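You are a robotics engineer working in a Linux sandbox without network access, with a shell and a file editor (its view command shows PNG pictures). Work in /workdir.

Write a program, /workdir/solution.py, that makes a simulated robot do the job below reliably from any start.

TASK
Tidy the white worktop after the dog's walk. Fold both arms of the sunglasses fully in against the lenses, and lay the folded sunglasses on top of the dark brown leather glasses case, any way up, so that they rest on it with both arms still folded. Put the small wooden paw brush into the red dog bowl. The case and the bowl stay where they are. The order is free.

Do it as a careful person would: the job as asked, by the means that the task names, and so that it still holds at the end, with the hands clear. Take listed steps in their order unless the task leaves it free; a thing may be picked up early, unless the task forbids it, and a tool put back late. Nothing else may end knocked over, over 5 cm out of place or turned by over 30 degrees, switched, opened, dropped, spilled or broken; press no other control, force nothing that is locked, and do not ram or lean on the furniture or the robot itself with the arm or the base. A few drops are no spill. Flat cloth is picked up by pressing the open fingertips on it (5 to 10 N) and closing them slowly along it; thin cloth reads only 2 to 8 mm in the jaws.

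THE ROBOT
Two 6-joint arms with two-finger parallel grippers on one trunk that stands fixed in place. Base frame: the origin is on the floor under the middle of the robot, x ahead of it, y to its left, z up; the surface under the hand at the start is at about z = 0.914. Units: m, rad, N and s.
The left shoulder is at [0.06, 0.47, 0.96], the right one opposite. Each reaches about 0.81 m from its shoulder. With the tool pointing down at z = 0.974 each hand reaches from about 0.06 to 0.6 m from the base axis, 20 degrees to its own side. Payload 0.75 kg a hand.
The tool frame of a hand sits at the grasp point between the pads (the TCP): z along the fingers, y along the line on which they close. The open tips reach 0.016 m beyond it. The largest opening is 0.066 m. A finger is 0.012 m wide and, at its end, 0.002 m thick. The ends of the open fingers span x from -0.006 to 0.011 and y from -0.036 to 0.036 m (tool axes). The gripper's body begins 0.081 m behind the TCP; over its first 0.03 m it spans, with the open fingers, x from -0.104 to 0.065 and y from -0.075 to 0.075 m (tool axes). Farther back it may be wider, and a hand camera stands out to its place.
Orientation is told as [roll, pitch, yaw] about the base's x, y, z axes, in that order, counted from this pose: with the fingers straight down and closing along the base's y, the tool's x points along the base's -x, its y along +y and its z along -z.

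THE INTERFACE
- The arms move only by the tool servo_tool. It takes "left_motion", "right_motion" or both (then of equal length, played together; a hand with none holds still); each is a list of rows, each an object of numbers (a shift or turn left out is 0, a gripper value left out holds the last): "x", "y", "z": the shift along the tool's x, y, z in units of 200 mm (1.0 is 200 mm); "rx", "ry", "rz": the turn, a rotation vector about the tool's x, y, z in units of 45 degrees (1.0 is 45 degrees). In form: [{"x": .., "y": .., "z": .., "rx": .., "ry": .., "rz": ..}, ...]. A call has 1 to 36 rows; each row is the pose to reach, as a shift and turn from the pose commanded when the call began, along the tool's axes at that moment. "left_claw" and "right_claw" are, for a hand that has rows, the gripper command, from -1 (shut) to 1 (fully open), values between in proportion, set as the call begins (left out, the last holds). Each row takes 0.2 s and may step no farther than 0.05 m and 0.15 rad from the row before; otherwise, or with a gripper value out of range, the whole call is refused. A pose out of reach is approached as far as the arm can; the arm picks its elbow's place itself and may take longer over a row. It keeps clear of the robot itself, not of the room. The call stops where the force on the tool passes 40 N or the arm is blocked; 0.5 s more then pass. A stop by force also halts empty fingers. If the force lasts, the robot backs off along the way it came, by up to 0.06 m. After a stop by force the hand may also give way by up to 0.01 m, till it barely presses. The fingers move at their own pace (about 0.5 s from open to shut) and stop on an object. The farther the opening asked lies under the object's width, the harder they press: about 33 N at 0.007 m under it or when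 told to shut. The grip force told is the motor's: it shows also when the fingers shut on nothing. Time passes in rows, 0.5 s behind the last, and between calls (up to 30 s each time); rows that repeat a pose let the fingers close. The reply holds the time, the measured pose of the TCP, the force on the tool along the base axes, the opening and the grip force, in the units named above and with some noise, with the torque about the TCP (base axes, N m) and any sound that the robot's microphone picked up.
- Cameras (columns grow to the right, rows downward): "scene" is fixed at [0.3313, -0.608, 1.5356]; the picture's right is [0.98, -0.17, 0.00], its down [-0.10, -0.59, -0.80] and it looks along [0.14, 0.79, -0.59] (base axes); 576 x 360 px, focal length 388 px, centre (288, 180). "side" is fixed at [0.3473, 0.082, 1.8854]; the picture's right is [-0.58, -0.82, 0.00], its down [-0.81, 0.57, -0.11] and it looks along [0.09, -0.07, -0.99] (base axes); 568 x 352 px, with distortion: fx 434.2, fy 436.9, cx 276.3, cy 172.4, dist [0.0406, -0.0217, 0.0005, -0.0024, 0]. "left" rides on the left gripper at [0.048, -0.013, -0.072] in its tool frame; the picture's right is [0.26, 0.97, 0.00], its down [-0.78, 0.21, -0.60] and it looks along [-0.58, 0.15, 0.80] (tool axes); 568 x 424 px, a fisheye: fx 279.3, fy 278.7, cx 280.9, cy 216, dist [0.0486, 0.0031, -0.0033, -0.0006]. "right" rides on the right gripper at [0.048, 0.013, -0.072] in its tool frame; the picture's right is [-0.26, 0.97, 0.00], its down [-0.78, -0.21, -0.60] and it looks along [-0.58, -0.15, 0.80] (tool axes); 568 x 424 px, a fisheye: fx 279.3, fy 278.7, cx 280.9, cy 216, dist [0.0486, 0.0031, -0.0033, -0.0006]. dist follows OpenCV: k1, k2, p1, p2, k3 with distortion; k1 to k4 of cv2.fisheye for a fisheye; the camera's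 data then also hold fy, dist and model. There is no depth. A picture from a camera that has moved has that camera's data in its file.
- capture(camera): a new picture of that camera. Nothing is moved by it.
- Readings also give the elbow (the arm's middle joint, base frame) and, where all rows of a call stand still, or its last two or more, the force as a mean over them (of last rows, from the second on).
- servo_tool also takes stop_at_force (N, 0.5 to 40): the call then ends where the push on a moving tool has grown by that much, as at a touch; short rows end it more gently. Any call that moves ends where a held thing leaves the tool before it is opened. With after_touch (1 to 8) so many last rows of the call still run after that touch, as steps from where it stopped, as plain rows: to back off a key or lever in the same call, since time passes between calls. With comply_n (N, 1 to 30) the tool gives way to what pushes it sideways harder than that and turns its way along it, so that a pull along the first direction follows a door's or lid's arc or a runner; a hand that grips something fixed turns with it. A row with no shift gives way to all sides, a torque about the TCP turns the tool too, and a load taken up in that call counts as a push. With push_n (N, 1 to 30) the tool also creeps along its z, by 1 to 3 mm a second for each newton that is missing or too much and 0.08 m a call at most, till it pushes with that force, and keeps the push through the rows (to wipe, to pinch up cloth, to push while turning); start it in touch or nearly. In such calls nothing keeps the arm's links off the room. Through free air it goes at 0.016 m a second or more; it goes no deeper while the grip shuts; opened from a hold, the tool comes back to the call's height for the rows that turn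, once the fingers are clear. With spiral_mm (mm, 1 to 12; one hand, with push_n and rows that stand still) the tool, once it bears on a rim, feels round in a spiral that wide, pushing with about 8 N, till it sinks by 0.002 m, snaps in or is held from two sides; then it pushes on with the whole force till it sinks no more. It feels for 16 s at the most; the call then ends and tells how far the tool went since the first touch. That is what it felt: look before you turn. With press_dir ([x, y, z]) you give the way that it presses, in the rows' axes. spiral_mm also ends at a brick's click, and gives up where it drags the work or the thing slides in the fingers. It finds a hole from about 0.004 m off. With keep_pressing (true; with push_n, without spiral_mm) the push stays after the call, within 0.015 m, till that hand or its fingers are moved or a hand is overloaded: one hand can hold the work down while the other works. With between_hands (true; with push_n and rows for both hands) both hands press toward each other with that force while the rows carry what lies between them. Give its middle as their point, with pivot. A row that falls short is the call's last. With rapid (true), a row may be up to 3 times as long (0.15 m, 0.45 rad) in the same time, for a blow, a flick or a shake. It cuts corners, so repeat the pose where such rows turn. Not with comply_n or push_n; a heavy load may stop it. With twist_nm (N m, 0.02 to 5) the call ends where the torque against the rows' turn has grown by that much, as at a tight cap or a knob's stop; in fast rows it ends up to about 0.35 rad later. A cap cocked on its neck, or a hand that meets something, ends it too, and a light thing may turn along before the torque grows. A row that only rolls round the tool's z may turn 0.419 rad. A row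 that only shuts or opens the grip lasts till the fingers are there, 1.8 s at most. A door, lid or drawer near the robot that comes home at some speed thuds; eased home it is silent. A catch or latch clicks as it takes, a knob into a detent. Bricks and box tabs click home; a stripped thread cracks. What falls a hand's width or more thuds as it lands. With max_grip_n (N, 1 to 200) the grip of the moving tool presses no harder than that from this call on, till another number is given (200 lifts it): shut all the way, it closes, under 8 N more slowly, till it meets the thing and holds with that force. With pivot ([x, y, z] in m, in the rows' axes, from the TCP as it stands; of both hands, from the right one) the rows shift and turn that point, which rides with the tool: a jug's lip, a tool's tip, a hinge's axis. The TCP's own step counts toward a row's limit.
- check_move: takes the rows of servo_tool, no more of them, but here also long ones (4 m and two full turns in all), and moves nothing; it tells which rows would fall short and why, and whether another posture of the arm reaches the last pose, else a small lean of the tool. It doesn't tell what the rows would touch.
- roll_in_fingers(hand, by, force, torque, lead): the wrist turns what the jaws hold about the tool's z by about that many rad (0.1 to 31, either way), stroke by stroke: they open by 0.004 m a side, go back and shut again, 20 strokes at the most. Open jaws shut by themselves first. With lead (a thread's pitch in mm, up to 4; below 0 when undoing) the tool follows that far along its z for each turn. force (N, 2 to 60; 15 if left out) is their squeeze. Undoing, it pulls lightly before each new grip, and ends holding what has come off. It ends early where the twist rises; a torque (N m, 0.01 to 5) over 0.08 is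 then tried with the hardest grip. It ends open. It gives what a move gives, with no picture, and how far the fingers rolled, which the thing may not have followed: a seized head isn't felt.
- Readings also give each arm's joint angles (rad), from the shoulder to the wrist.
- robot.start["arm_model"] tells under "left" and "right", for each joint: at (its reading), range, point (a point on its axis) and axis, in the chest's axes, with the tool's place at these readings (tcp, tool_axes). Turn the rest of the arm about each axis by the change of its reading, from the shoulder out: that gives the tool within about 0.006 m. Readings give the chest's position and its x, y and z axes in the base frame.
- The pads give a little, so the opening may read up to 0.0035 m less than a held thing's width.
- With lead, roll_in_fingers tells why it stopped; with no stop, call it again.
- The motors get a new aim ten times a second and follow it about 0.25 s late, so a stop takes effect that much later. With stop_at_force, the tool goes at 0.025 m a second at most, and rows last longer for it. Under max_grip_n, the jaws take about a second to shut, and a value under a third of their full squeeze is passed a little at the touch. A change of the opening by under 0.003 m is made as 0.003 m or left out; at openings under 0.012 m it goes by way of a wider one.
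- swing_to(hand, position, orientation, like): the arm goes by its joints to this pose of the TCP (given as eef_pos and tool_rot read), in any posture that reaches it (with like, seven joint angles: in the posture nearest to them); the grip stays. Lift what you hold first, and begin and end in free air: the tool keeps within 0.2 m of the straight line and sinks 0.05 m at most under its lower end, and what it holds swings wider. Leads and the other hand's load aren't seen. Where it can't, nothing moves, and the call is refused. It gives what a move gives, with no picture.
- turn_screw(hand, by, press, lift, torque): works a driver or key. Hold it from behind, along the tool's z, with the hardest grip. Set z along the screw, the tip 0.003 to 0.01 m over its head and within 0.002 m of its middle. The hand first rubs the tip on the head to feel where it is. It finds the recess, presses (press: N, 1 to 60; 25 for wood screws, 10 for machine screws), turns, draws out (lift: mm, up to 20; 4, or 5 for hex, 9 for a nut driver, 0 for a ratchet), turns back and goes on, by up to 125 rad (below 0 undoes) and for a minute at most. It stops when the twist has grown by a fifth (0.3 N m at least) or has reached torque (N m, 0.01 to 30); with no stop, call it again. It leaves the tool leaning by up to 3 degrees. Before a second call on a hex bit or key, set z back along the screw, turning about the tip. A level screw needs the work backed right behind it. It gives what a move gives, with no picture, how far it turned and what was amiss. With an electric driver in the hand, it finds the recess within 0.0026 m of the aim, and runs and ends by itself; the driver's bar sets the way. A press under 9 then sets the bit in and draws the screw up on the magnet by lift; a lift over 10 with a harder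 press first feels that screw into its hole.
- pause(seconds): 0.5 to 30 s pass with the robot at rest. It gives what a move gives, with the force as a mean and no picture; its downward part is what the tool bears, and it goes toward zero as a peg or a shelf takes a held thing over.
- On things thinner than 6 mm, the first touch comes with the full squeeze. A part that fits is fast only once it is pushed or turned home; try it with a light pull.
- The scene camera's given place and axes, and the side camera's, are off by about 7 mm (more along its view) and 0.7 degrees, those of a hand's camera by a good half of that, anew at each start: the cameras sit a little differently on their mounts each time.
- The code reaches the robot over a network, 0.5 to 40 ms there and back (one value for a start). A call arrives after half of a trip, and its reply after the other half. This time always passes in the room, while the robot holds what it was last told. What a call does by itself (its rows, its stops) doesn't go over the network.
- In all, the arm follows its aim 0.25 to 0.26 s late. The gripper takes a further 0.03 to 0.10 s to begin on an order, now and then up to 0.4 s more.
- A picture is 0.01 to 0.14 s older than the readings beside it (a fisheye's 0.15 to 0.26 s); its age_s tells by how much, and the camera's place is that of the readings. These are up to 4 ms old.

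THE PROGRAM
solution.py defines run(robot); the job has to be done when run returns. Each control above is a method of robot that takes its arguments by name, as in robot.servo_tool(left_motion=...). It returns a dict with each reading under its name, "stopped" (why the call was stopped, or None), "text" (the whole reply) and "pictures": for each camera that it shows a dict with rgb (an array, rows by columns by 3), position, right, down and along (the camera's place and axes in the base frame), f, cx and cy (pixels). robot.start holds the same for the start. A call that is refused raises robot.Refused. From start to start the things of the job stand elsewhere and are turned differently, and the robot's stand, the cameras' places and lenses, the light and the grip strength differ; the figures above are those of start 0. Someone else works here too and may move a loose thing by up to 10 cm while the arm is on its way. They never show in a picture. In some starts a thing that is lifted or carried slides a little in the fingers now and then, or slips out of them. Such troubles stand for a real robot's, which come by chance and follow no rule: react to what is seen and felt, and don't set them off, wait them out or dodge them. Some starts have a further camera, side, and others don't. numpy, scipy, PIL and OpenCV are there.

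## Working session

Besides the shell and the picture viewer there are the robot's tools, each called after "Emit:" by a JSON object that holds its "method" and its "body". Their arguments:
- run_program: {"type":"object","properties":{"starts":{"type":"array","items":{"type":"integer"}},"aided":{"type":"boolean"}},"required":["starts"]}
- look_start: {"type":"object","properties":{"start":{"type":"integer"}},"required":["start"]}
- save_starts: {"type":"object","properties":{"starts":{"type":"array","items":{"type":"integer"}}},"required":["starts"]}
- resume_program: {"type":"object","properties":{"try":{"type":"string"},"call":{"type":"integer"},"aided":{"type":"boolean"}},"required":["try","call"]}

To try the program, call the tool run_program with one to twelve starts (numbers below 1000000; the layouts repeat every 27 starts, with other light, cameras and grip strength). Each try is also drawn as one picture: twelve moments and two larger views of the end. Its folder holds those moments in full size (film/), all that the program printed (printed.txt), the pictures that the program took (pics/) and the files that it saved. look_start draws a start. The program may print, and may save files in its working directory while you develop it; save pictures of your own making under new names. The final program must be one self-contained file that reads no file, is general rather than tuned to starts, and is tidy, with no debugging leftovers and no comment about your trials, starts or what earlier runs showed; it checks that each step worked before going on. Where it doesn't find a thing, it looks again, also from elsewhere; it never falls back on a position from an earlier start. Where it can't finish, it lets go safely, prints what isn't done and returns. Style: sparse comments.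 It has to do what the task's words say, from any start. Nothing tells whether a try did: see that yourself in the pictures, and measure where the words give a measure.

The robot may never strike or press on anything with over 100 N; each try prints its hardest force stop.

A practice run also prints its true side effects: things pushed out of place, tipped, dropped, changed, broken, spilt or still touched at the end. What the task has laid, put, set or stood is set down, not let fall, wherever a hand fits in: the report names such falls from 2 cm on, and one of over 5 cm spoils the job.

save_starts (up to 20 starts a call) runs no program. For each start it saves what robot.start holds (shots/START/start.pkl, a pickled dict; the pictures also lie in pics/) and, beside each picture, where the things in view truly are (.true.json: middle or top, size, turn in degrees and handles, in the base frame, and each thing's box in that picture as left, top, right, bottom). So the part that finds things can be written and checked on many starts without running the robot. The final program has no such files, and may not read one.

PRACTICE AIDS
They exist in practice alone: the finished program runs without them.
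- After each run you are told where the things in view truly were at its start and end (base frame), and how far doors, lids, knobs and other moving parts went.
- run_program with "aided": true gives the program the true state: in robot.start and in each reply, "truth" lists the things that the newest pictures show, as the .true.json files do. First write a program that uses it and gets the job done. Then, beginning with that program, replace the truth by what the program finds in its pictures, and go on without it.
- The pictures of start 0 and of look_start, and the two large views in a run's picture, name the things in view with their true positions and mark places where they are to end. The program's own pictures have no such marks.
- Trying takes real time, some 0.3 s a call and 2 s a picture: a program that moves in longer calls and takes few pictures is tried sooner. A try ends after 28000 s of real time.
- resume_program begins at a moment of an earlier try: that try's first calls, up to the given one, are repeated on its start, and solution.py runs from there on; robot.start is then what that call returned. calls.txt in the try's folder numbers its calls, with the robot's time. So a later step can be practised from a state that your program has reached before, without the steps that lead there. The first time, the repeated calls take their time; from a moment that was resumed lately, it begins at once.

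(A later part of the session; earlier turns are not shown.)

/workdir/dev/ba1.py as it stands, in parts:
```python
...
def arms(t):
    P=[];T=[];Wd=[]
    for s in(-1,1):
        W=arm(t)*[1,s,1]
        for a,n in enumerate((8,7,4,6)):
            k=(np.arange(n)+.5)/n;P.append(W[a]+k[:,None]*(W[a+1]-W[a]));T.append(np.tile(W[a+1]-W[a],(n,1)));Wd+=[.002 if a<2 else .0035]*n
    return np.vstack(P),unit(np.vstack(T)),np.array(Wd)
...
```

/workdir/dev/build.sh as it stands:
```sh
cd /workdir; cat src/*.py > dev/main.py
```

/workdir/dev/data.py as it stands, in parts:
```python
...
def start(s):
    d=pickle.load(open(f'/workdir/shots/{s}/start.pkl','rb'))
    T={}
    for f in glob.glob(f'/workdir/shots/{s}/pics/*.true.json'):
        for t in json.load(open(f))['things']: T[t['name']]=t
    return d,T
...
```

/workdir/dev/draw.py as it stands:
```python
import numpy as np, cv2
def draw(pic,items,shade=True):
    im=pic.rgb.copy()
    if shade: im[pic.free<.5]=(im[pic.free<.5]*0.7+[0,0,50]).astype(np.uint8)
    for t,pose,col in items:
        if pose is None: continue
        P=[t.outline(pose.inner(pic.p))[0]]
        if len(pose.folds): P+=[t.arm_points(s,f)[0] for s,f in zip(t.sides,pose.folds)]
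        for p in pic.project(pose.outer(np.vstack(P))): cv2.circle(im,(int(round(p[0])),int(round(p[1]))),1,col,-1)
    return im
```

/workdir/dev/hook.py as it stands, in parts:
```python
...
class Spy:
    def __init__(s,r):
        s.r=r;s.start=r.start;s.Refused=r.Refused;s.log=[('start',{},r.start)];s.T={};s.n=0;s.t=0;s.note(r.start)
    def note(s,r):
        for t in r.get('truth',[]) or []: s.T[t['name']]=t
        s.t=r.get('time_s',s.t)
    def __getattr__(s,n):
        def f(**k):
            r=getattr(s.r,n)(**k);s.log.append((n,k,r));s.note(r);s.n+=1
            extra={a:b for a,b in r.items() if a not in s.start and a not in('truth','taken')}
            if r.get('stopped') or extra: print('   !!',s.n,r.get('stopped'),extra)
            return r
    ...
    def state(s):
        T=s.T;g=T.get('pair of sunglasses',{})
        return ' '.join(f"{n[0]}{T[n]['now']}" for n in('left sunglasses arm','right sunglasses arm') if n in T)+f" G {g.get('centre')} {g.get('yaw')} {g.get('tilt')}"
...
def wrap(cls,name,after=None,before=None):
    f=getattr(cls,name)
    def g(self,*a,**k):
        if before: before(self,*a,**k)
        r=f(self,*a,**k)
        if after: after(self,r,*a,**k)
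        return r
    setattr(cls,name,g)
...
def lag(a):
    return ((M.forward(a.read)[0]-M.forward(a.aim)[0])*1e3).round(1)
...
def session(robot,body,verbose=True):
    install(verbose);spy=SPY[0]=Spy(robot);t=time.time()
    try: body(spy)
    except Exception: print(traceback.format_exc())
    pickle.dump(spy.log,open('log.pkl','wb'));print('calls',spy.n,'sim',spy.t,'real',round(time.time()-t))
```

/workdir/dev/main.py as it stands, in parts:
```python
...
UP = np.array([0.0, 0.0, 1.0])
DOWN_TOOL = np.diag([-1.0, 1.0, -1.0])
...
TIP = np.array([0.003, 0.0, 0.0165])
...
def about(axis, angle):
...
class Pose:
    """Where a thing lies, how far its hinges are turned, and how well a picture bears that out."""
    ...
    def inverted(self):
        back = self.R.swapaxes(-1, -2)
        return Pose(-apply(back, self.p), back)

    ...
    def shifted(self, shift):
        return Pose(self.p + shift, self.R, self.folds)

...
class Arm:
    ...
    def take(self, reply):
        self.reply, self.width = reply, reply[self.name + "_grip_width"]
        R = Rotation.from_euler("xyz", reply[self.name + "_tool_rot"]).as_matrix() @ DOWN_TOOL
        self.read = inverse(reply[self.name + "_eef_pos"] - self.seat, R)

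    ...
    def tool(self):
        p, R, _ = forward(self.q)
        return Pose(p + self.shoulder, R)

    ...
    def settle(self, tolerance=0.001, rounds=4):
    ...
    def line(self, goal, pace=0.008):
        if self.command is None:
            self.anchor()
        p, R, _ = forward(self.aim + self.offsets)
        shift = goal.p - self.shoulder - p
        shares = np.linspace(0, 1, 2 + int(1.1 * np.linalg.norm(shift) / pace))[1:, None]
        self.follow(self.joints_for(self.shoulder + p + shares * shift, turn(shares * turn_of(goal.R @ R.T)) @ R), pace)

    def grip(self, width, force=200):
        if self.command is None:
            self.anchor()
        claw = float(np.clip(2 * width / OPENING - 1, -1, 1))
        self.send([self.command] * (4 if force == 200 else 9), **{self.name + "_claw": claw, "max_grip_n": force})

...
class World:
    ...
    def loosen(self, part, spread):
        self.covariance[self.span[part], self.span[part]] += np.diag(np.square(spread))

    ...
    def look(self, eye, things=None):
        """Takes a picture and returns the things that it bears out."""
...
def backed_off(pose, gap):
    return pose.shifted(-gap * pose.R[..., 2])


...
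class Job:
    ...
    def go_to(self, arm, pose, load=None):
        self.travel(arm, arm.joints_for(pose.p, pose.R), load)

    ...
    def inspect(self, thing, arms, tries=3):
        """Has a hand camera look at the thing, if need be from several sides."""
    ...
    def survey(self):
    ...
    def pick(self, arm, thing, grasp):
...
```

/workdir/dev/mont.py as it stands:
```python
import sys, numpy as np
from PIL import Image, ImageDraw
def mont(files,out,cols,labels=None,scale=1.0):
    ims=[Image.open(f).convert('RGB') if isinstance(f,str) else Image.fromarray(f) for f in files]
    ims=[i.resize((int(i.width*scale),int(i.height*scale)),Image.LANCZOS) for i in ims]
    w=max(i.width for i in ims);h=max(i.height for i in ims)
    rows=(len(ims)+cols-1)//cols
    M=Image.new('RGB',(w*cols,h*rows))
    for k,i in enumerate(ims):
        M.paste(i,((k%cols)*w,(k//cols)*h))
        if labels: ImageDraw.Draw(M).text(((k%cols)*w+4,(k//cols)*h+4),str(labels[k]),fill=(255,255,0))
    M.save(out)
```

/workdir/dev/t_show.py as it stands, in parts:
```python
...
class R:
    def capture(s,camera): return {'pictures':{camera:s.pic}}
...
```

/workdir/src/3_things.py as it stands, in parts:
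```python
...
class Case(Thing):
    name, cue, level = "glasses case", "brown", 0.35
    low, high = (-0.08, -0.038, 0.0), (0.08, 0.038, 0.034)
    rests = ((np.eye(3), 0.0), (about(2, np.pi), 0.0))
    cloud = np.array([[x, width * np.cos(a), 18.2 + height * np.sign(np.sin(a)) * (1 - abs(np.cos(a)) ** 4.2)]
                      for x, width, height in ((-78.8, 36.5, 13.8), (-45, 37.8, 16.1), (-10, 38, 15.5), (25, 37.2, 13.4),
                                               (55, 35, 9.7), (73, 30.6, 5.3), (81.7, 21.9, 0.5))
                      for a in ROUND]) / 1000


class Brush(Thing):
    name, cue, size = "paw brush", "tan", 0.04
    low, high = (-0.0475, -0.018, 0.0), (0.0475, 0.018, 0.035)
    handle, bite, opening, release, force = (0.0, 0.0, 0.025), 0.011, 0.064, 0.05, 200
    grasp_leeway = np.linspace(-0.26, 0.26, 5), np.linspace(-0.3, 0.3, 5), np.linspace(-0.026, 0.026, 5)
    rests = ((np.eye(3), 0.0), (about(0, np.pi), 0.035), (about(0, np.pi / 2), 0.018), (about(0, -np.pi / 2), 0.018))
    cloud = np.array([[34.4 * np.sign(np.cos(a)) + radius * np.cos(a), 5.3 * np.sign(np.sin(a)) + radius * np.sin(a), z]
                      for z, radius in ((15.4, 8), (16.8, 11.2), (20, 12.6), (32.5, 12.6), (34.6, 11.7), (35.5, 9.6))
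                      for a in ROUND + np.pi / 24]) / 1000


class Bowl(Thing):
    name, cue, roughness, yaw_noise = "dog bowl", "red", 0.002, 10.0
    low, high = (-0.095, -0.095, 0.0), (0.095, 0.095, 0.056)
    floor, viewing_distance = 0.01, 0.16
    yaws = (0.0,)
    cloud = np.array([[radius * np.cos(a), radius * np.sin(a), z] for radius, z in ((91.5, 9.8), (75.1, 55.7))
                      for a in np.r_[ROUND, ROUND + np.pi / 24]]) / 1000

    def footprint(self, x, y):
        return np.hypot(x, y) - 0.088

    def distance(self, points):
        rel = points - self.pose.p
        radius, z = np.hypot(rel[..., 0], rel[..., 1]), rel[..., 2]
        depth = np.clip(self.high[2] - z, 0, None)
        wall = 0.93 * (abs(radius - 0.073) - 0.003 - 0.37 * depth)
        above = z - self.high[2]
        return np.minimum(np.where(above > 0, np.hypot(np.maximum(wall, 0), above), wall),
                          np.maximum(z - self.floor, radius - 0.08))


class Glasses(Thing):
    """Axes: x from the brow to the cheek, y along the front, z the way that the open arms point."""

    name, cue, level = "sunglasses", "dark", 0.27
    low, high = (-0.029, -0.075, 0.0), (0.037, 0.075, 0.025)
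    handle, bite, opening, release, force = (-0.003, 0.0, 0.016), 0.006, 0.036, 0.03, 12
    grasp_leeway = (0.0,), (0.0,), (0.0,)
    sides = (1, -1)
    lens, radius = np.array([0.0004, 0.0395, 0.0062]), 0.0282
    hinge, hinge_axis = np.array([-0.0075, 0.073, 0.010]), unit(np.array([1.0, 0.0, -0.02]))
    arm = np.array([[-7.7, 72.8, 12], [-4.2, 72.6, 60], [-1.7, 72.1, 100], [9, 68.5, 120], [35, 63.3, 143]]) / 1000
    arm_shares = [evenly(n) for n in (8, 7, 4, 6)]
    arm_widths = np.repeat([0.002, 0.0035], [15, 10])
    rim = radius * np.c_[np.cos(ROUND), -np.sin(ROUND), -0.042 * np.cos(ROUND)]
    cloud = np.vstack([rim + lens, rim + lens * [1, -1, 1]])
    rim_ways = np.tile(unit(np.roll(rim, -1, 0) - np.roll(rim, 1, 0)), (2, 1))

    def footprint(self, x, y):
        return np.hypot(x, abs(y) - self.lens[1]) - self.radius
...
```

```bash
cd /workdir && sed -i "s/and a not in('truth','taken')}/and a not in('truth','taken') and 'mean force' not in a and 'joints allow' not in a}/" dev/hook.py && grep -v '!!.*joints allow' runs/008_start8/printed.txt | head -62 | cut -c1-190; cat > dev/vm.py <<'E'
import sys,glob,os
sys.path.insert(0,'/workdir/dev')
from mont import mont
F=[]
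for arg in sys.argv[1:]:
    d,_,sel=arg.partition(':');fs=sorted(glob.glob(f'/workdir/runs/{d}/v*.jpg'))
    num=lambda f:int(os.path.basename(f)[1:4])
    if sel:
        keep=set()
        for x in sel.split(','):
            a,_,b=x.partition('-');keep|=set(range(int(a),int(b or a)+1))
        fs=[f for f in fs if num(f) in keep]
    F+=fs
mont(F,'/workdir/dev/a.png',min(3,len(F)) if len(F)<10 else 4,[f[14:] for f in F],1 if len(F)<10 else .75)
E
python dev/vm.py 008_start8:30-63
```

```text
  2 follow right [ 250. -470. 1030.] lag [ 0.3 -0.1  0.5] t 4.3
  4 follow left [ 248.  469. 1030.] lag [-1.9 -1.1  0.4] t 7.5
  5 look scene | bowl | sungl [ 416 -210  914] y3 t0 f[0. 0.] [0. 0.] | case | paw b [496 -88 914] y133 t0 | missed []
  6 look side | bowl | sungl [ 416 -212  914] y3 t0 f[0. 0.] [0. 0.] | case | paw b [496 -91 914] y133 t0 | missed []
  7 follow right [ 369. -210. 1003.] lag [0.8 1.5 1.1] t 12.4
  8 look right | sungl [ 418 -216  914] y3 t0 f[0. 0.] [0.29 0.25] | missed []
l0.0 r0.0 G [0.413, -0.22, 0.917] -87.0 89
  9 grip (0.0,) 0.0 25.6
  10 follow right [ 423. -320.  983.] lag [1.2 0.1 1. ] t 16.9
  11 look right | sungl [ 419 -214  914] y4 t0 f[0. 0.] [0.   0.16] | missed []
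  12 follow right [ 418. -213.  943.] lag [1.3 0.2 0.9] t 23.2
  13 settle [-0.7 -0.   0.5] [9.9, 11.7, -2.5]
  14 follow right [ 407. -214.  986.] lag [-0.8 -0.1  1. ] t 26.2
  15 follow right [ 379. -222. 1009.] lag [-1.6 -0.5  2.5] t 28.4
  16 grip (0.066,) 0.066 0.0
  17 look right | sungl [ 416 -214  914] y2 t1 f[ 0. 86.] [0.17 0.37] | missed []
l0.0 r87.0 G [0.411, -0.219, 0.917] -88.0 89
  18 grip (0.0,) 0.0 25.5
  19 follow right [ 411. -109.  980.] lag [-0.7 -1.5 -0.7] t 34.7
  20 look right | sungl [ 416 -214  914] y2 t1 f[ 0. 86.] [0.08 0.21] | missed []
  21 follow right [ 414. -209.  951.] lag [0.3 2.1 2.4] t 41.0
  22 settle [0.1 1.8 2.2] [0.7, 2.7, 7.7]
  23 follow right [ 403. -213.  991.] lag [-1.7  0.4  0.5] t 44.0
  24 follow right [ 377. -222. 1006.] lag [-0.6 -0.8  0.1] t 45.9
  25 grip (0.066,) 0.066 0.0
  26 look right | sungl [ 415 -217  914] y2 t1 f[80. 86.] [0.33 0.41] | missed []
l81.8 r87.0 G [0.41, -0.222, 0.917] -88.0 89
  27 follow right [ 287.  -81. 1007.] lag [-1.2  1.1 -2. ] t 51.0
  28 look right | bowl | sungl [ 415 -217  914] y2 t1 f[80. 86.] [0.16 0.08] | case | missed []
[0.05 0.05 0.07 0.12 0.24 0.48 0.89 1.55 0.22 0.23 0.26 0.31 0.4  0.6
 0.98 1.95]
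  29 follow right [ 414. -215. 1009.] lag [ 0.6 -1.1 -1.4] t 53.9
  30 grip (0.036,) 0.0361 0.2
  31 look right | bowl | sungl [ 414 -217  914] y2 t1 f[80. 86.] [0. 0.] | missed []
  32 follow right [ 409. -214.  969.] lag [-2.5 -0.5 -2. ] t 57.6
  36 settle [-0.7 -0.9  0.7] [-2.3, -0.2, -8.8]
  37 look right | sungl [ 414 -216  914] y2 t2 f[80. 86.] [0. 0.] | missed []
  38 follow right [ 412. -215.  944.] lag [ 0.7 -1.3  3. ] t 63.7
  42 settle [ 0.7 -0.  -1.1] [-1.1, -1.3, 4.1]
  43 grip (0.0, 12) 0.003 13.9
  44 look right |  | missed []
l81.7 r87.0 G [0.411, -0.222, 0.917] -86.0 89
  45 follow right [ 413. -214.  986.] lag [ 1.2 -0.7 -2.8] t 74.4
  46 look right |  | missed []
  47 look scene |  | missed []
l60.0 r87.0 G [0.411, -0.22, 0.934] -92.0 87
[0.00216992        inf]
  48 follow right [305. -48. 991.] lag [ 1.3 -1.7 -0.6] t 78.6
  51 settle [-0.1  0.3  0.3] [0.7, 3.4, -4.2]
  52 look right |  | missed []
l51.9 r87.0 G [0.326, -0.061, 0.938] -96.0 117
  53 follow right [305. -47. 969.] lag [ 0.9 -0.2 -2.1] t 83.5
  56 settle [-0.7  0.5  0.3] [0.3, 2.3, -5.4]
  57 look right |  | missed []
l63.1 r87.0 G [0.32, -0.062, 0.931] -98.0 118
  58 grip (0.03,) 0.0299 0.1
  59 follow right [ 303.  -49. 1031.] lag [ 0.1 -0.7 -0.3] t 91.2
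  60 look right |  | missed []
l59.8 r87.0 G [0.319, -0.066, 0.917] -99.0 89
  61 follow right [ 279.  -36. 1025.] lag [2.2 0.7 4.3] t 96.1
  62 grip (0.066,) 0.066 0.1
  63 look right | sungl [325 -61 914] y-10 t1 f[62. 87.] [0.86 0.58] | paw b [499 -93 914] y134 t0 | missed ['glasses case']
```

View /workdir/dev/a.png

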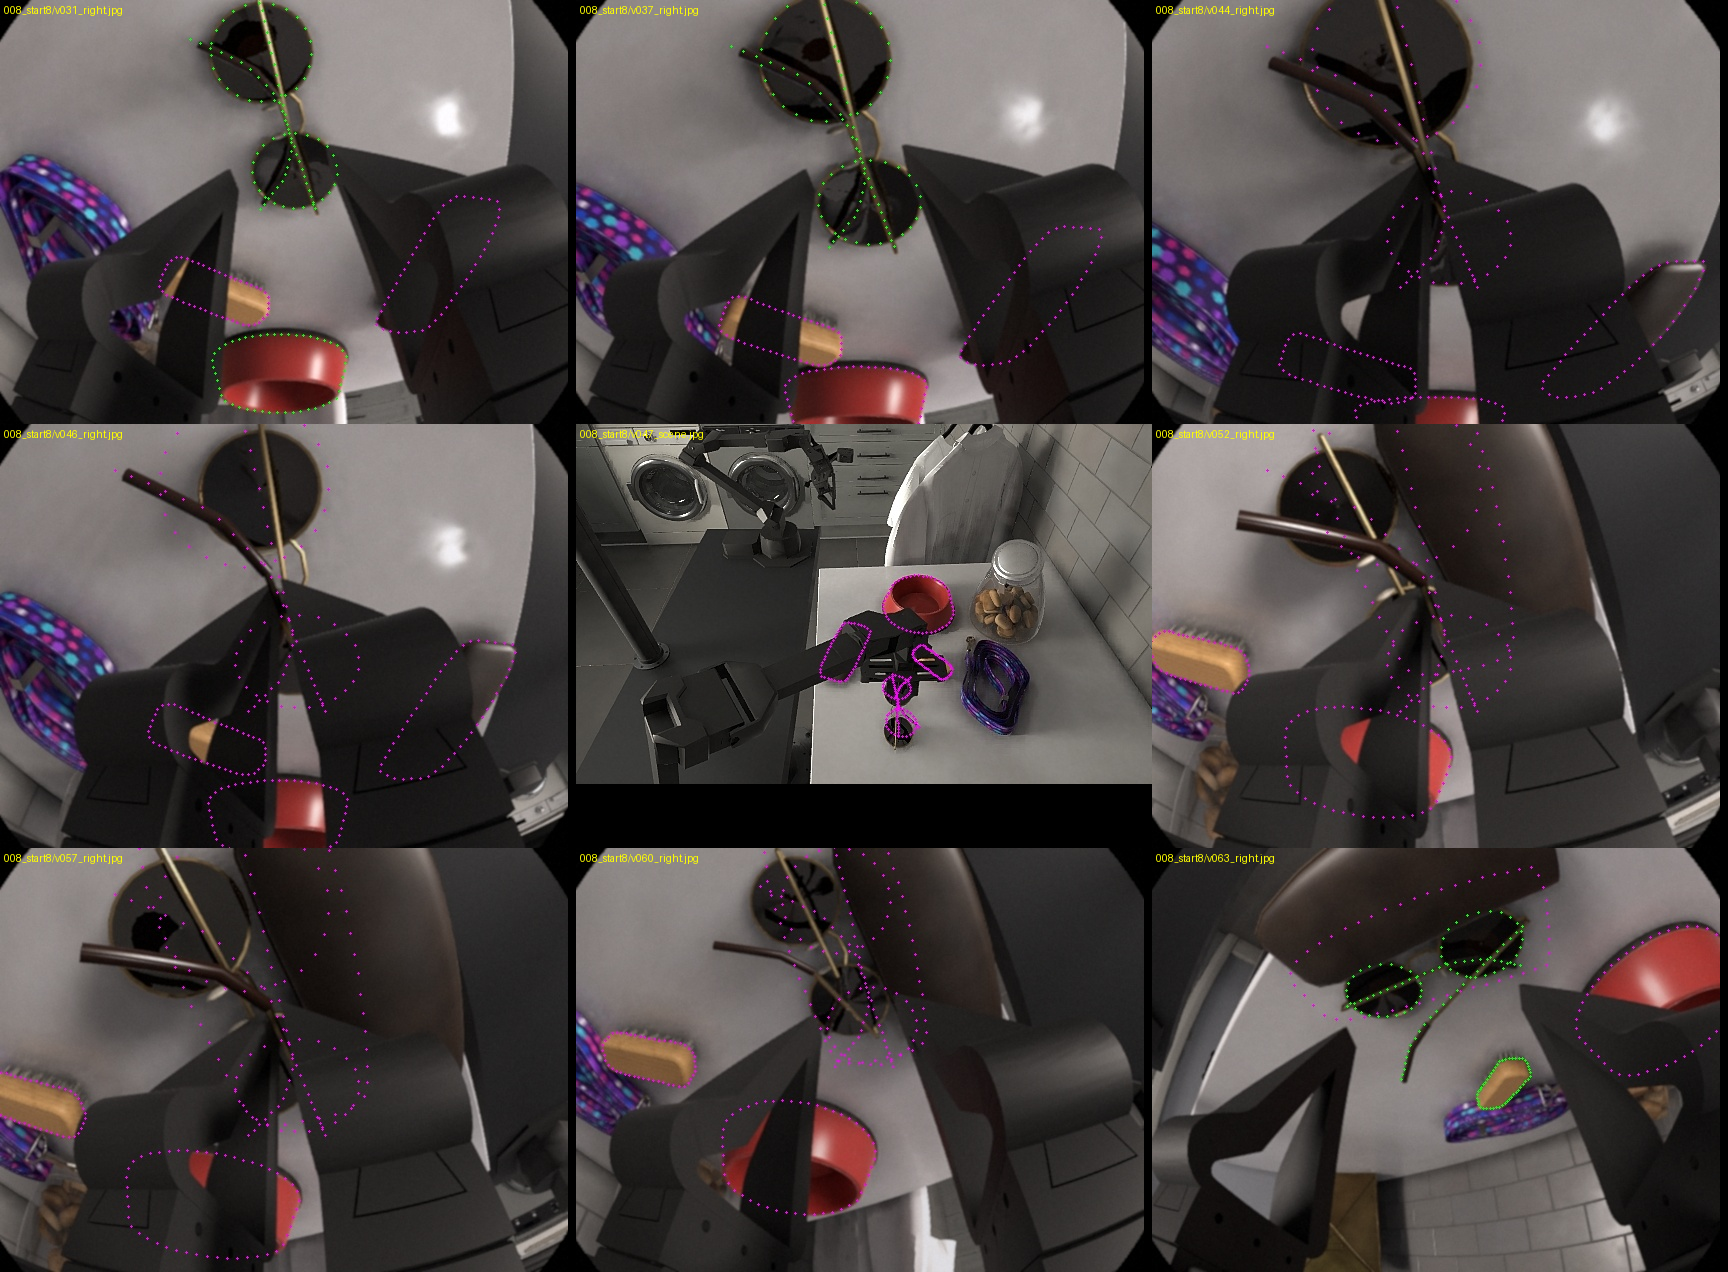

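```bash
cd /workdir && python - <<'E'
p='dev/hook.py'; s=open(p).read()
s=s.replace("s.r=r;s.start=r.start;s.Refused=r.Refused;s.log=[('start',{},r.start)];s.T={};s.n=0;s.t=0;s.note(r.start)",
'''s.r=r;s.start=dict(r.start);s.Refused=r.Refused;s.log=[('start',{},s.start)];s.T={};s.n=0;s.t=0;s.note(r.start)
        if 'arm_model' not in s.start: s.start['arm_model']=pickle.load(open('/workdir/shots/0/start.pkl','rb'))['arm_model']
        if len(s.start.get('pictures') or {})<3:
            s.start['pictures']={c:r.capture(camera=c)['pictures'][c] for c in('scene','left','right')}''')
open(p,'w').write(s)
E
cat > solution.py <<'E'
import sys
sys.path.insert(0,'/workdir/dev')
from hook import *
from main import *
def body(r):
    j=Job(r);w=j.world;g=w.glasses;a=j.arms[0]
    j.survey()
    for v,u,lean,op,z in((-.0395,.0004,0,.066,.001),(0,-.004,0,.045,.001),(-.0395,.0004,.6,.066,.001),(0,-.004,.6,.045,.001),(.0395,.0004,.6,.066,.001)):
        j.inspect(g,[a]);print('VARIANT',v,lean,r.state())
        R=about(2,np.pi/2)@about(1,-lean)@DOWN_TOOL
        grasp=Pose(np.array([u,v+.003*np.sin(lean),z+.005*np.sin(lean)])-R@TIP,R);g.opening=op;g.force=10
        j.pick(a,g,grasp);w.look(a,[]);print(r.state())
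        held=a.tool.inverted()@g.pose;T=a.tool
        a.line(T.shifted(0.04*UP));a.settle();g.pose=a.tool@held;r.pause(seconds=3);w.look(a,[]);print(r.state())
        a.line(T,.004);a.settle();g.pose=a.tool@held
        a.grip(op);a.line(backed_off(T,.04),.005);w.loosen(g,[.005,.005,.002,.03,.03,.1])
    j.inspect(g,[a]);print(r.state())
def run(robot): session(robot,body,False)
E
```

```text
(no output)
```

Emit:
{"method": "resume_program", "body": {"try": "008_start8", "call": 27, "aided": true}}

```text
start 8: the program ran to its end; ended at 96 s after 27 calls; force stops 1, the hardest at 44 N; side effects: temple left is still touched; picture: runs/009_start8/film.png
truly, at the start (base frame, m): left sunglasses arm middle [0.412, -0.149, 0.997], turned to 0.0 degrees (shut 0.0, open 87.0); right sunglasses arm middle [0.42, -0.29, 0.997], turned to 0.0 degrees (shut 0.0, open 87.0); pair of sunglasses middle [0.413, -0.22, 0.917], turned -87.0 degrees; leather glasses case middle [0.299, -0.062, 0.93], turned -109.0 degrees; paw brush middle [0.495, -0.099, 0.931], turned -47.0 degrees; dog food bowl middle [0.486, 0.095, 0.941], turned -87.0 degrees; velvet hanger middle [0.657, 0.446, 1.25], turned -177.0 degrees; velvet hanger middle [0.649, 0.572, 1.25], turned -177.0 degrees; dotted dog lead middle [0.62, -0.15, 0.93], its own corners [[0.578, -0.074, 0.915], [0.627, -0.196, 0.915], [0.626, -0.195, 0.945], [0.579, -0.074, 0.945]], 19% lying open; lead loop clamp middle [0.629, -0.195, 0.931], turned 67.0 degrees; jar clasp middle [0.638, -0.011, 1.08], turned to 0.0 degrees (shut 0.0, open 75.0); snap hook middle [0.592, -0.035, 0.931], turned -119.0 degrees
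truly, at the end (base frame, m): left sunglasses arm middle [0.412, -0.22, 0.932], turned to 82.0 degrees (shut 0.0, open 87.0); right sunglasses arm middle [0.412, -0.221, 0.925], turned to 87.0 degrees (shut 0.0, open 87.0); pair of sunglasses middle [0.411, -0.221, 0.917], turned -86.0 degrees; leather glasses case middle [0.299, -0.062, 0.93], turned -109.0 degrees; paw brush middle [0.495, -0.099, 0.931], turned -47.0 degrees; dog food bowl middle [0.486, 0.095, 0.941], turned -87.0 degrees; lead loop clamp middle [0.629, -0.195, 0.931], turned 67.0 degrees; dotted dog lead middle [0.62, -0.15, 0.93], its own corners [[0.578, -0.074, 0.915], [0.627, -0.196, 0.915], [0.626, -0.195, 0.945], [0.579, -0.074, 0.945]], 19% lying open; left drawer middle [0.493, -0.087, 0.741], slid to 0.0 (shut 0.0, open 0.42); snap hook middle [0.592, -0.035, 0.931], turned -119.0 degrees; jar clasp middle [0.638, -0.011, 1.08], turned to 0.0 degrees (shut 0.0, open 75.0); dog biscuit middle [0.649, 0.017, 0.958], turned 69.0 degrees; dog biscuit middle [0.673, -0.004, 0.969], turned -25.0 degrees; dog biscuit middle [0.683, -0.007, 0.947], turned -32.0 degrees; dog biscuit middle [0.646, 0.021, 1.021], turned -36.0 degrees; dog biscuit middle [0.641, 0.033, 0.998], turned 85.0 degrees
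truly, parts that move: left sunglasses arm turns from 0 (shut) to 87 (open) degrees: 0 at the start, 0 to 82.4 on the way, 82 at the end; right sunglasses arm turns from 0 (shut) to 87 (open) degrees: 0 at the start, 0 to 87 on the way, 87 at the end; jar clasp turns from 0 (shut) to 75 (open) degrees: 0 at the start, 0 to 0 on the way, 0 at the end; crate bolt slides from 0 (shut) to 43 (open) mm: 0 at the start, 0 to 0 on the way, 0 at the end; right drawer slides from 0 (shut) to 420 (open) mm: 0 at the start, 0 to 0 on the way, 0 at the end; left drawer slides from 0 (shut) to 420 (open) mm: 0 at the start, 0 to 0 on the way, 0 at the end
  3 look scene | bowl | sungl [ 412 -211  914] y2 t0 f[0. 0.] [0. 0.] | case | paw b [496 -88 914] y133 t0 | missed []
  5 look right | sungl [ 416 -222  914] y2 t0 f[ 0. 86.] [0.   0.45] | missed []
VARIANT -0.0395 0 l81.8 r87.0 G [0.41, -0.222, 0.917] -88.0 89
  7 grip (0.066,) 0.066 0.0
  8 look right | sungl [ 414 -213  914] y2 t0 f[ 0. 86.] [0. 0.] | case | paw b [500 -89 914] y133 t0 | missed []
  10 look right | sungl [ 414 -213  914] y2 t1 f[ 0. 86.] [0. 0.] | case | paw b [500 -89 914] y133 t0 | missed []
  16 grip (0.0, 10) 0.063 9.7
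  17 look right |  | missed []
l81.8 r87.0 G [0.41, -0.222, 0.917] -88.0 89
  22 look right |  | missed []
l81.8 r87.0 G [0.41, -0.222, 0.917] -88.0 89
   !! 24 stopped in row 2 (right hand): the force on the tool passed its limit at 44 N (the readings are from after the stop); the commanded pose is now the measured one {'stops so far': '1, the hardest at 44 N', 'stopped in row 2 (right hand)': 'the force on the tool passed its limit at 44 N (the readings are from after the stop); the commanded pose is now the measured one'}
Traceback (most recent call last):
  File "/workdir/dev/hook.py", line 54, in session
    try: body(spy)
         ~~~~^^^^^
  File "solution.py", line 15, in body
    a.line(T,.004);a.settle();g.pose=a.tool@held
                   ~~~~~~~~^^
  File "/workdir/dev/main.py", line 689, in settle
    self.send([self.command_for(self.aim)] * 2)
    ~~~~~~~~~^^^^^^^^^^^^^^^^^^^^^^^^^^^^^^^^^^
  File "/workdir/dev/main.py", line 669, in send
    raise Setback(f"the {self.name} arm stopped: {trouble}")
main.Setback: the right arm stopped: stopped in row 2 (right hand): the force on the tool passed its limit at 44 N (the readings are from after the stop); the commanded pose is now the measured one

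calls 24 sim 95.5 real 40
```

```bash
cd /workdir && python dev/vm.py 009_start8:5-30; python - <<'E'
import pickle
L=pickle.load(open('runs/009_start8/log.pkl','rb'))
for i,(n,k,r) in enumerate(L):
    if 'right_eef_pos' in r: print(i,n,r['right_eef_pos'],r['right_contact_force'],r['right_grip_width'],r['right_grip_force'])
E
```

```text
0 start [0.2898, -0.0912, 1.0029] [-7.1, -14.5, -6.8] 0.066 0.2
1 swing_to [0.2898, -0.0914, 1.0028] [3.4, 4.5, 1.2] 0.066 0.1
2 servo_tool [0.2509, -0.4689, 1.0309] [10.0, -3.5, 6.4] 0.066 0.1
4 servo_tool [0.3648, -0.2098, 1.0006] [-2.1, -5.3, -0.4] 0.066 0.2
6 servo_tool [0.4167, -0.264, 1.0012] [2.7, 2.7, 7.7] 0.066 0.0
7 servo_tool [0.4167, -0.264, 1.0012] [2.4, 3.4, 7.0] 0.066 0.0
9 servo_tool [0.4139, -0.2625, 0.9585] [3.8, 0.6, 7.2] 0.066 0.1
11 servo_tool [0.4137, -0.2617, 0.9304] [6.4, 3.8, 15.9] 0.0653 0.0
12 servo_tool [0.4139, -0.2617, 0.9303] [3.3, 2.5, 18.9] 0.0649 0.1
13 servo_tool [0.414, -0.2617, 0.9303] [2.7, 3.9, 23.9] 0.0649 0.0
14 servo_tool [0.4144, -0.2616, 0.9303] [-1.3, -0.3, 21.1] 0.066 0.1
15 servo_tool [0.4144, -0.2616, 0.9303] [5.1, 1.7, 22.9] 0.066 0.4
16 servo_tool [0.4131, -0.2613, 0.9302] [3.7, 1.9, 26.8] 0.063 9.7
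18 servo_tool [0.4134, -0.2622, 0.974] [-1.7, -2.7, -8.6] 0.0361 0.0
19 servo_tool [0.4128, -0.2618, 0.9609] [2.1, 1.6, 6.3] 0.0214 0.3
20 servo_tool [0.4132, -0.2611, 0.9693] [1.6, 0.0, -7.9] 0.0009 0.0
21 pause [0.4131, -0.261, 0.9694] [2.6, 1.3, -5.0] 0.0009 0.0
23 servo_tool [0.4148, -0.2597, 0.9498] [4.5, 2.8, 35.2] 0.0 0.1
24 servo_tool [0.4146, -0.2595, 0.9478] [-5.4, -3.5, -2.4] 0.0009 0.1
```

View /workdir/dev/a.png

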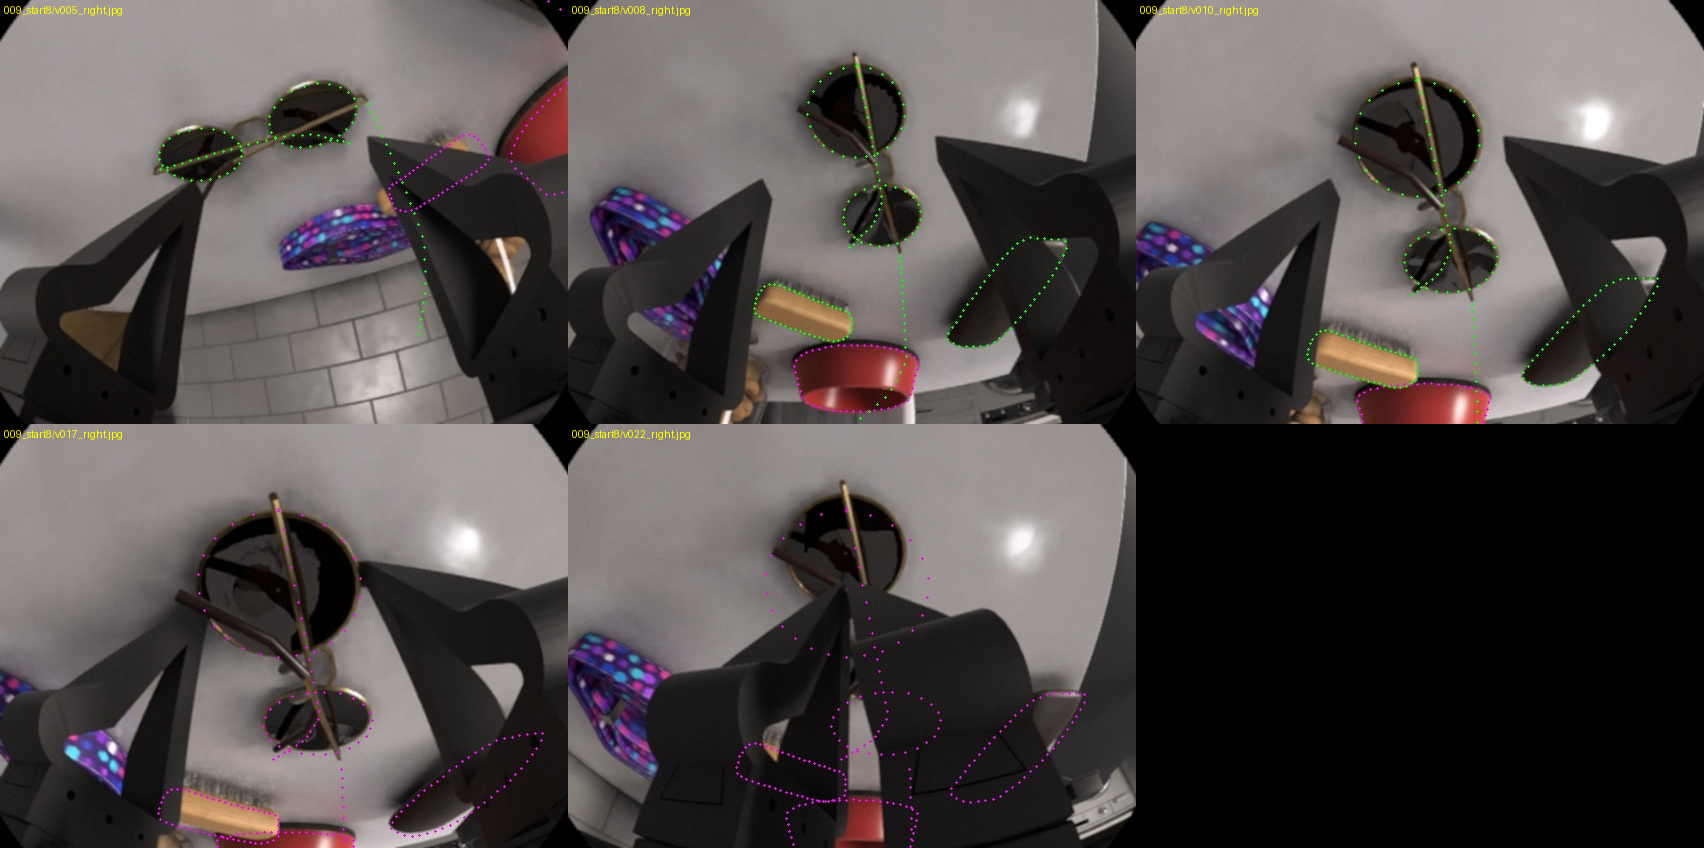

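```bash
cd /workdir && python - <<'E'
p='/workdir/src/3_things.py'; s=open(p).read()
s=s.replace("18.2 + height","16.5 + height")
s=s.replace("((15.4, 8), (16.8, 11.2), (20, 12.6), (32.5, 12.6), (34.6, 11.7), (35.5, 9.6))","((13.7, 8), (15.1, 11.2), (18.3, 12.6), (30.8, 12.6), (32.9, 11.7), (33.8, 9.6))")
s=s.replace("((91.5, 9.8), (75.1, 55.7))","((91.5, 8.1), (75.1, 54.0))")
s=s.replace("0.0395, 0.0062]","0.0395, 0.0045]")
s=s.replace("[[-7.7, 72.8, 12], [-4.2, 72.6, 60], [-1.7, 72.1, 100], [9, 68.5, 120], [35, 63.3, 143]]","[[-7.7, 72.8, 11], [-4.2, 72.6, 58], [-1.7, 72.1, 98], [9, 68.5, 118], [33, 63.7, 139.5]]")
s=s.replace("(0.0475, 0.018, 0.035)","(0.0475, 0.018, 0.034)").replace("(about(0, np.pi), 0.035)","(about(0, np.pi), 0.034)").replace("(0.08, 0.038, 0.034)","(0.08, 0.038, 0.033)").replace("(0.0, 0.0, 0.025), 0.011","(0.0, 0.0, 0.024), 0.011")
open(p,'w').write(s)
E
sh dev/build.sh
cat > solution.py <<'E'
import sys
sys.path.insert(0,'/workdir/dev')
from hook import *
from main import *
def body(r):
    j=Job(r);w=j.world;a=j.arms[0]
    wrap(Arm,'send',lambda a,*x,**k:print('  e',((a.aim-a.read)*1e3).round(1),'side',a.side.round(1),'cmd-read',((a.command-a.read)*1e3).round(1)[:5],lag(a)))
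    for p,lean in(([.42,-.36,.97],0),([.62,-.36,.97],.6)):
        P=Pose(p,about(1,-lean)@DOWN_TOOL)
        j.go_to(a,P.shifted(.07*UP))
        for z in(.03,.005,0,-.002,-.004,-.002,.02,0):
            print('z',z);a.line(P.shifted(z*UP),.005);a.take(r.pause(seconds=1));print('  after pause',lag(a));a.settle(.0007)
def run(robot): session(robot,body,False)
E
```

```text
(no output)
```

Emit:
{"method": "run_program", "body": {"starts": [10], "aided": true}}

```text
start 10: the program ran to its end; ended at 110 s after 85 calls; force stops 0; side effects: none; picture: runs/010_start10/film.png
truly, at the start (base frame, m): left sunglasses arm middle [0.494, -0.032, 0.997], turned to 0.0 degrees (shut 0.0, open 87.0); right sunglasses arm middle [0.483, -0.173, 0.997], turned to 0.0 degrees (shut 0.0, open 87.0); pair of sunglasses middle [0.486, -0.102, 0.917], turned -95.0 degrees; leather glasses case middle [0.417, 0.12, 0.93], turned 68.0 degrees; paw brush middle [0.569, 0.015, 0.931], turned 82.0 degrees; dog food bowl middle [0.6, 0.2, 0.941], turned -95.0 degrees
truly, at the end (base frame, m): left sunglasses arm middle [0.494, -0.032, 0.997], turned to 0.0 degrees (shut 0.0, open 87.0); right sunglasses arm middle [0.483, -0.173, 0.997], turned to 0.0 degrees (shut 0.0, open 87.0); pair of sunglasses middle [0.486, -0.102, 0.917], turned -95.0 degrees; leather glasses case middle [0.417, 0.12, 0.93], turned 68.0 degrees; paw brush middle [0.569, 0.015, 0.931], turned 82.0 degrees; dog food bowl middle [0.6, 0.2, 0.941], turned -95.0 degrees; lead loop clamp middle [0.703, -0.108, 0.931], turned 59.0 degrees; right drawer middle [0.54, -0.509, 0.741], slid to 0.0 (shut 0.0, open 0.42); dotted dog lead middle [0.7, -0.061, 0.93], its own corners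 [[0.669, 0.019, 0.915], [0.7, -0.107, 0.915], [0.7, -0.107, 0.945], [0.669, 0.02, 0.945]], 19% lying open; brass post box middle [0.735, -0.716, 1.093], turned -148.0 degrees; snap hook middle [0.687, 0.057, 0.931], turned -127.0 degrees; left drawer middle [0.583, 0.018, 0.741], slid to 0.0 (shut 0.0, open 0.42)
truly, parts that move: left sunglasses arm turns from 0 (shut) to 87 (open) degrees: 0 at the start, 0 to 0 on the way, 0 at the end; right sunglasses arm turns from 0 (shut) to 87 (open) degrees: 0 at the start, 0 to 0 on the way, 0 at the end; right drawer slides from 0 (shut) to 420 (open) mm: 0 at the start, 0 to 0 on the way, 0 at the end; crate bolt slides from 0 (shut) to 43 (open) mm: 0 at the start, 0 to 0 on the way, 0 at the end; left drawer slides from 0 (shut) to 420 (open) mm: 0 at the start, 0 to 0 on the way, 0 at the end
0.8  1.  -1.  -1.   0.8] cmd-read [-0.6 -9.7 -4.1  5.4 -1.9] [0.  0.  0.2]
  after pause [0.  0.  0.2]
z -0.004
  e [-1.1  1.4  1.3  3.6  0.5 -1.6] side [ 1.  1.  1. -1. -1.  1.] cmd-read [-0.5 -4.6 -3.9  4.   0.8] [0.4 0.3 1.5]
  after pause [0.4 0.3 1.5]
  e [-2.2  2.  -3.3 -2.4  4.1 -1.8] side [-1.  1.  1.  1. -1.  1.] cmd-read [-2.2 -2.6 -7.1 -0.9  4.3] [-0.5  1.6  0.2]
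  e [ 1.1  0.  -2.2 -4.3  4.3  5.5] side [-1.  1. -1. -1.  1.  1.] cmd-read [ -1.1  -2.6 -20.1  -0.3   4.5] [ 0.1  0.1 -0.5]
z -0.002
  e [-0.3 -2.4  0.7 -0.   2.9  3.7] side [-1.  -0.9 -1.   0.4  1.  -0.8] cmd-read [ -2.5 -44.9 -17.2   0.6   3. ] [ 0.6  0.4 -0.8]
  after pause [ 0.6  0.4 -0.7]
  e [ 1.3  5.3 -1.8 -5.4  4.1  8.1] side [-1.  -1.   1.   0.4  1.  -0.8] cmd-read [ -0.9 -40.   -8.9  -4.7   6.8] [0.1 0.1 2.6]
  e [ 1.9  2.5 -0.6 -3.3 -0.1  1.8] side [ 1.  1. -1. -1.  1.  1.] cmd-read [  1.4  -0.1 -17.6   0.7   6.7] [-0.1 -0.7  1.1]
  e [ 0.8 -5.2  4.5  1.1 -8.1 -1.9] side [ 1.  1. -1. -1.  1.  1.] cmd-read [  2.3  -5.4 -12.5   1.8  -1.3] [ 0.  -0.9 -2. ]
  e [-0.4 -5.1  5.8 -7.7 -9.5 11.2] side [ 1. -1.  1. -1. -1.  1.] cmd-read [  1.8 -45.1  -3.1  -7.   -5.2] [-0.4  0.9 -1.8]
z 0.02
  e [-0.8 -7.4 -6.4  6.   9.5 -1. ] side [ 1. -1. -1.  1.  1. -1.] cmd-read [  1.4 -47.2 -19.    5.1   8.2] [ 0.4 -0.  -5.6]
  after pause [ 0.4 -0.  -5.5]
  e [-0.4 -1.2  3.7 -5.7 -4.3  5.7] side [-1. -1. -1.  1.  1. -1.] cmd-read [ -1.3 -48.3 -15.1  -0.7   3.6] [-0.1  0.9  0.2]
  e [-0.2  6.1 -0.4 -2.5  3.2  2.4] side [-1. -1.  1. -1. -1.  1.] cmd-read [ -1.1 -42.1  -9.4  -1.9   7.5] [0.1 0.6 3.6]
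  e [ 0.4  1.8  1.9 -2.5 -3.2  4.2] side [-1.  1.  1. -1.  1.  1.] cmd-read [-0.5 -3.4 -7.1 -4.3  0.4] [-0.2 -0.   1.4]
  e [ 0.9  0.4  0.1 -1.3 -2.3  4.3] side [-1.  1.  1. -1. -1.  1.] cmd-read [ 0.  -3.  -7.  -5.7  5.2] [-0.3 -0.5  0. ]
z 0
  e [ 0.5  1.3  4.5  0.7 -7.2  6.5] side [-1.  1.  1. -1. -1.  1.] cmd-read [-0.4 -2.2 -2.6 -3.6  0.3] [-0.  -0.6  1.8]
  after pause [-0.  -0.6  1.8]
  e [-0.3 -2.   1.6  3.2 -2.4  0.6] side [ 1.  1.  1. -1. -1.  1.] cmd-read [ 1.1 -4.2 -1.  -1.2 -2.1] [ 0.1 -0.3 -0.7]
  e [-0.9 -1.9 -2.1 -0.2  3.1 -2.8] side [ 1. -1.  1.  1. -1.  1.] cmd-read [  0.6 -44.2  -3.1  -0.8   1. ] [-0.1  0.6 -1.6]
  e [-0.8 -0.5 -3.  -0.3  2.6 -2.5] side [-1. -1. -1.  1.  1.  1.] cmd-read [ -1.2 -44.7 -18.   -1.    3. ] [-0.4  0.5 -1.2]
  e [-0.1  0.2  2.4 -1.6 -1.2  3.1] side [-1. -1. -1.  1.  1.  1.] cmd-read [ -1.3 -44.5 -15.6  -2.3   1.8] [0.3 0.3 0.9]
calls 85 sim 110.1 real 77
```

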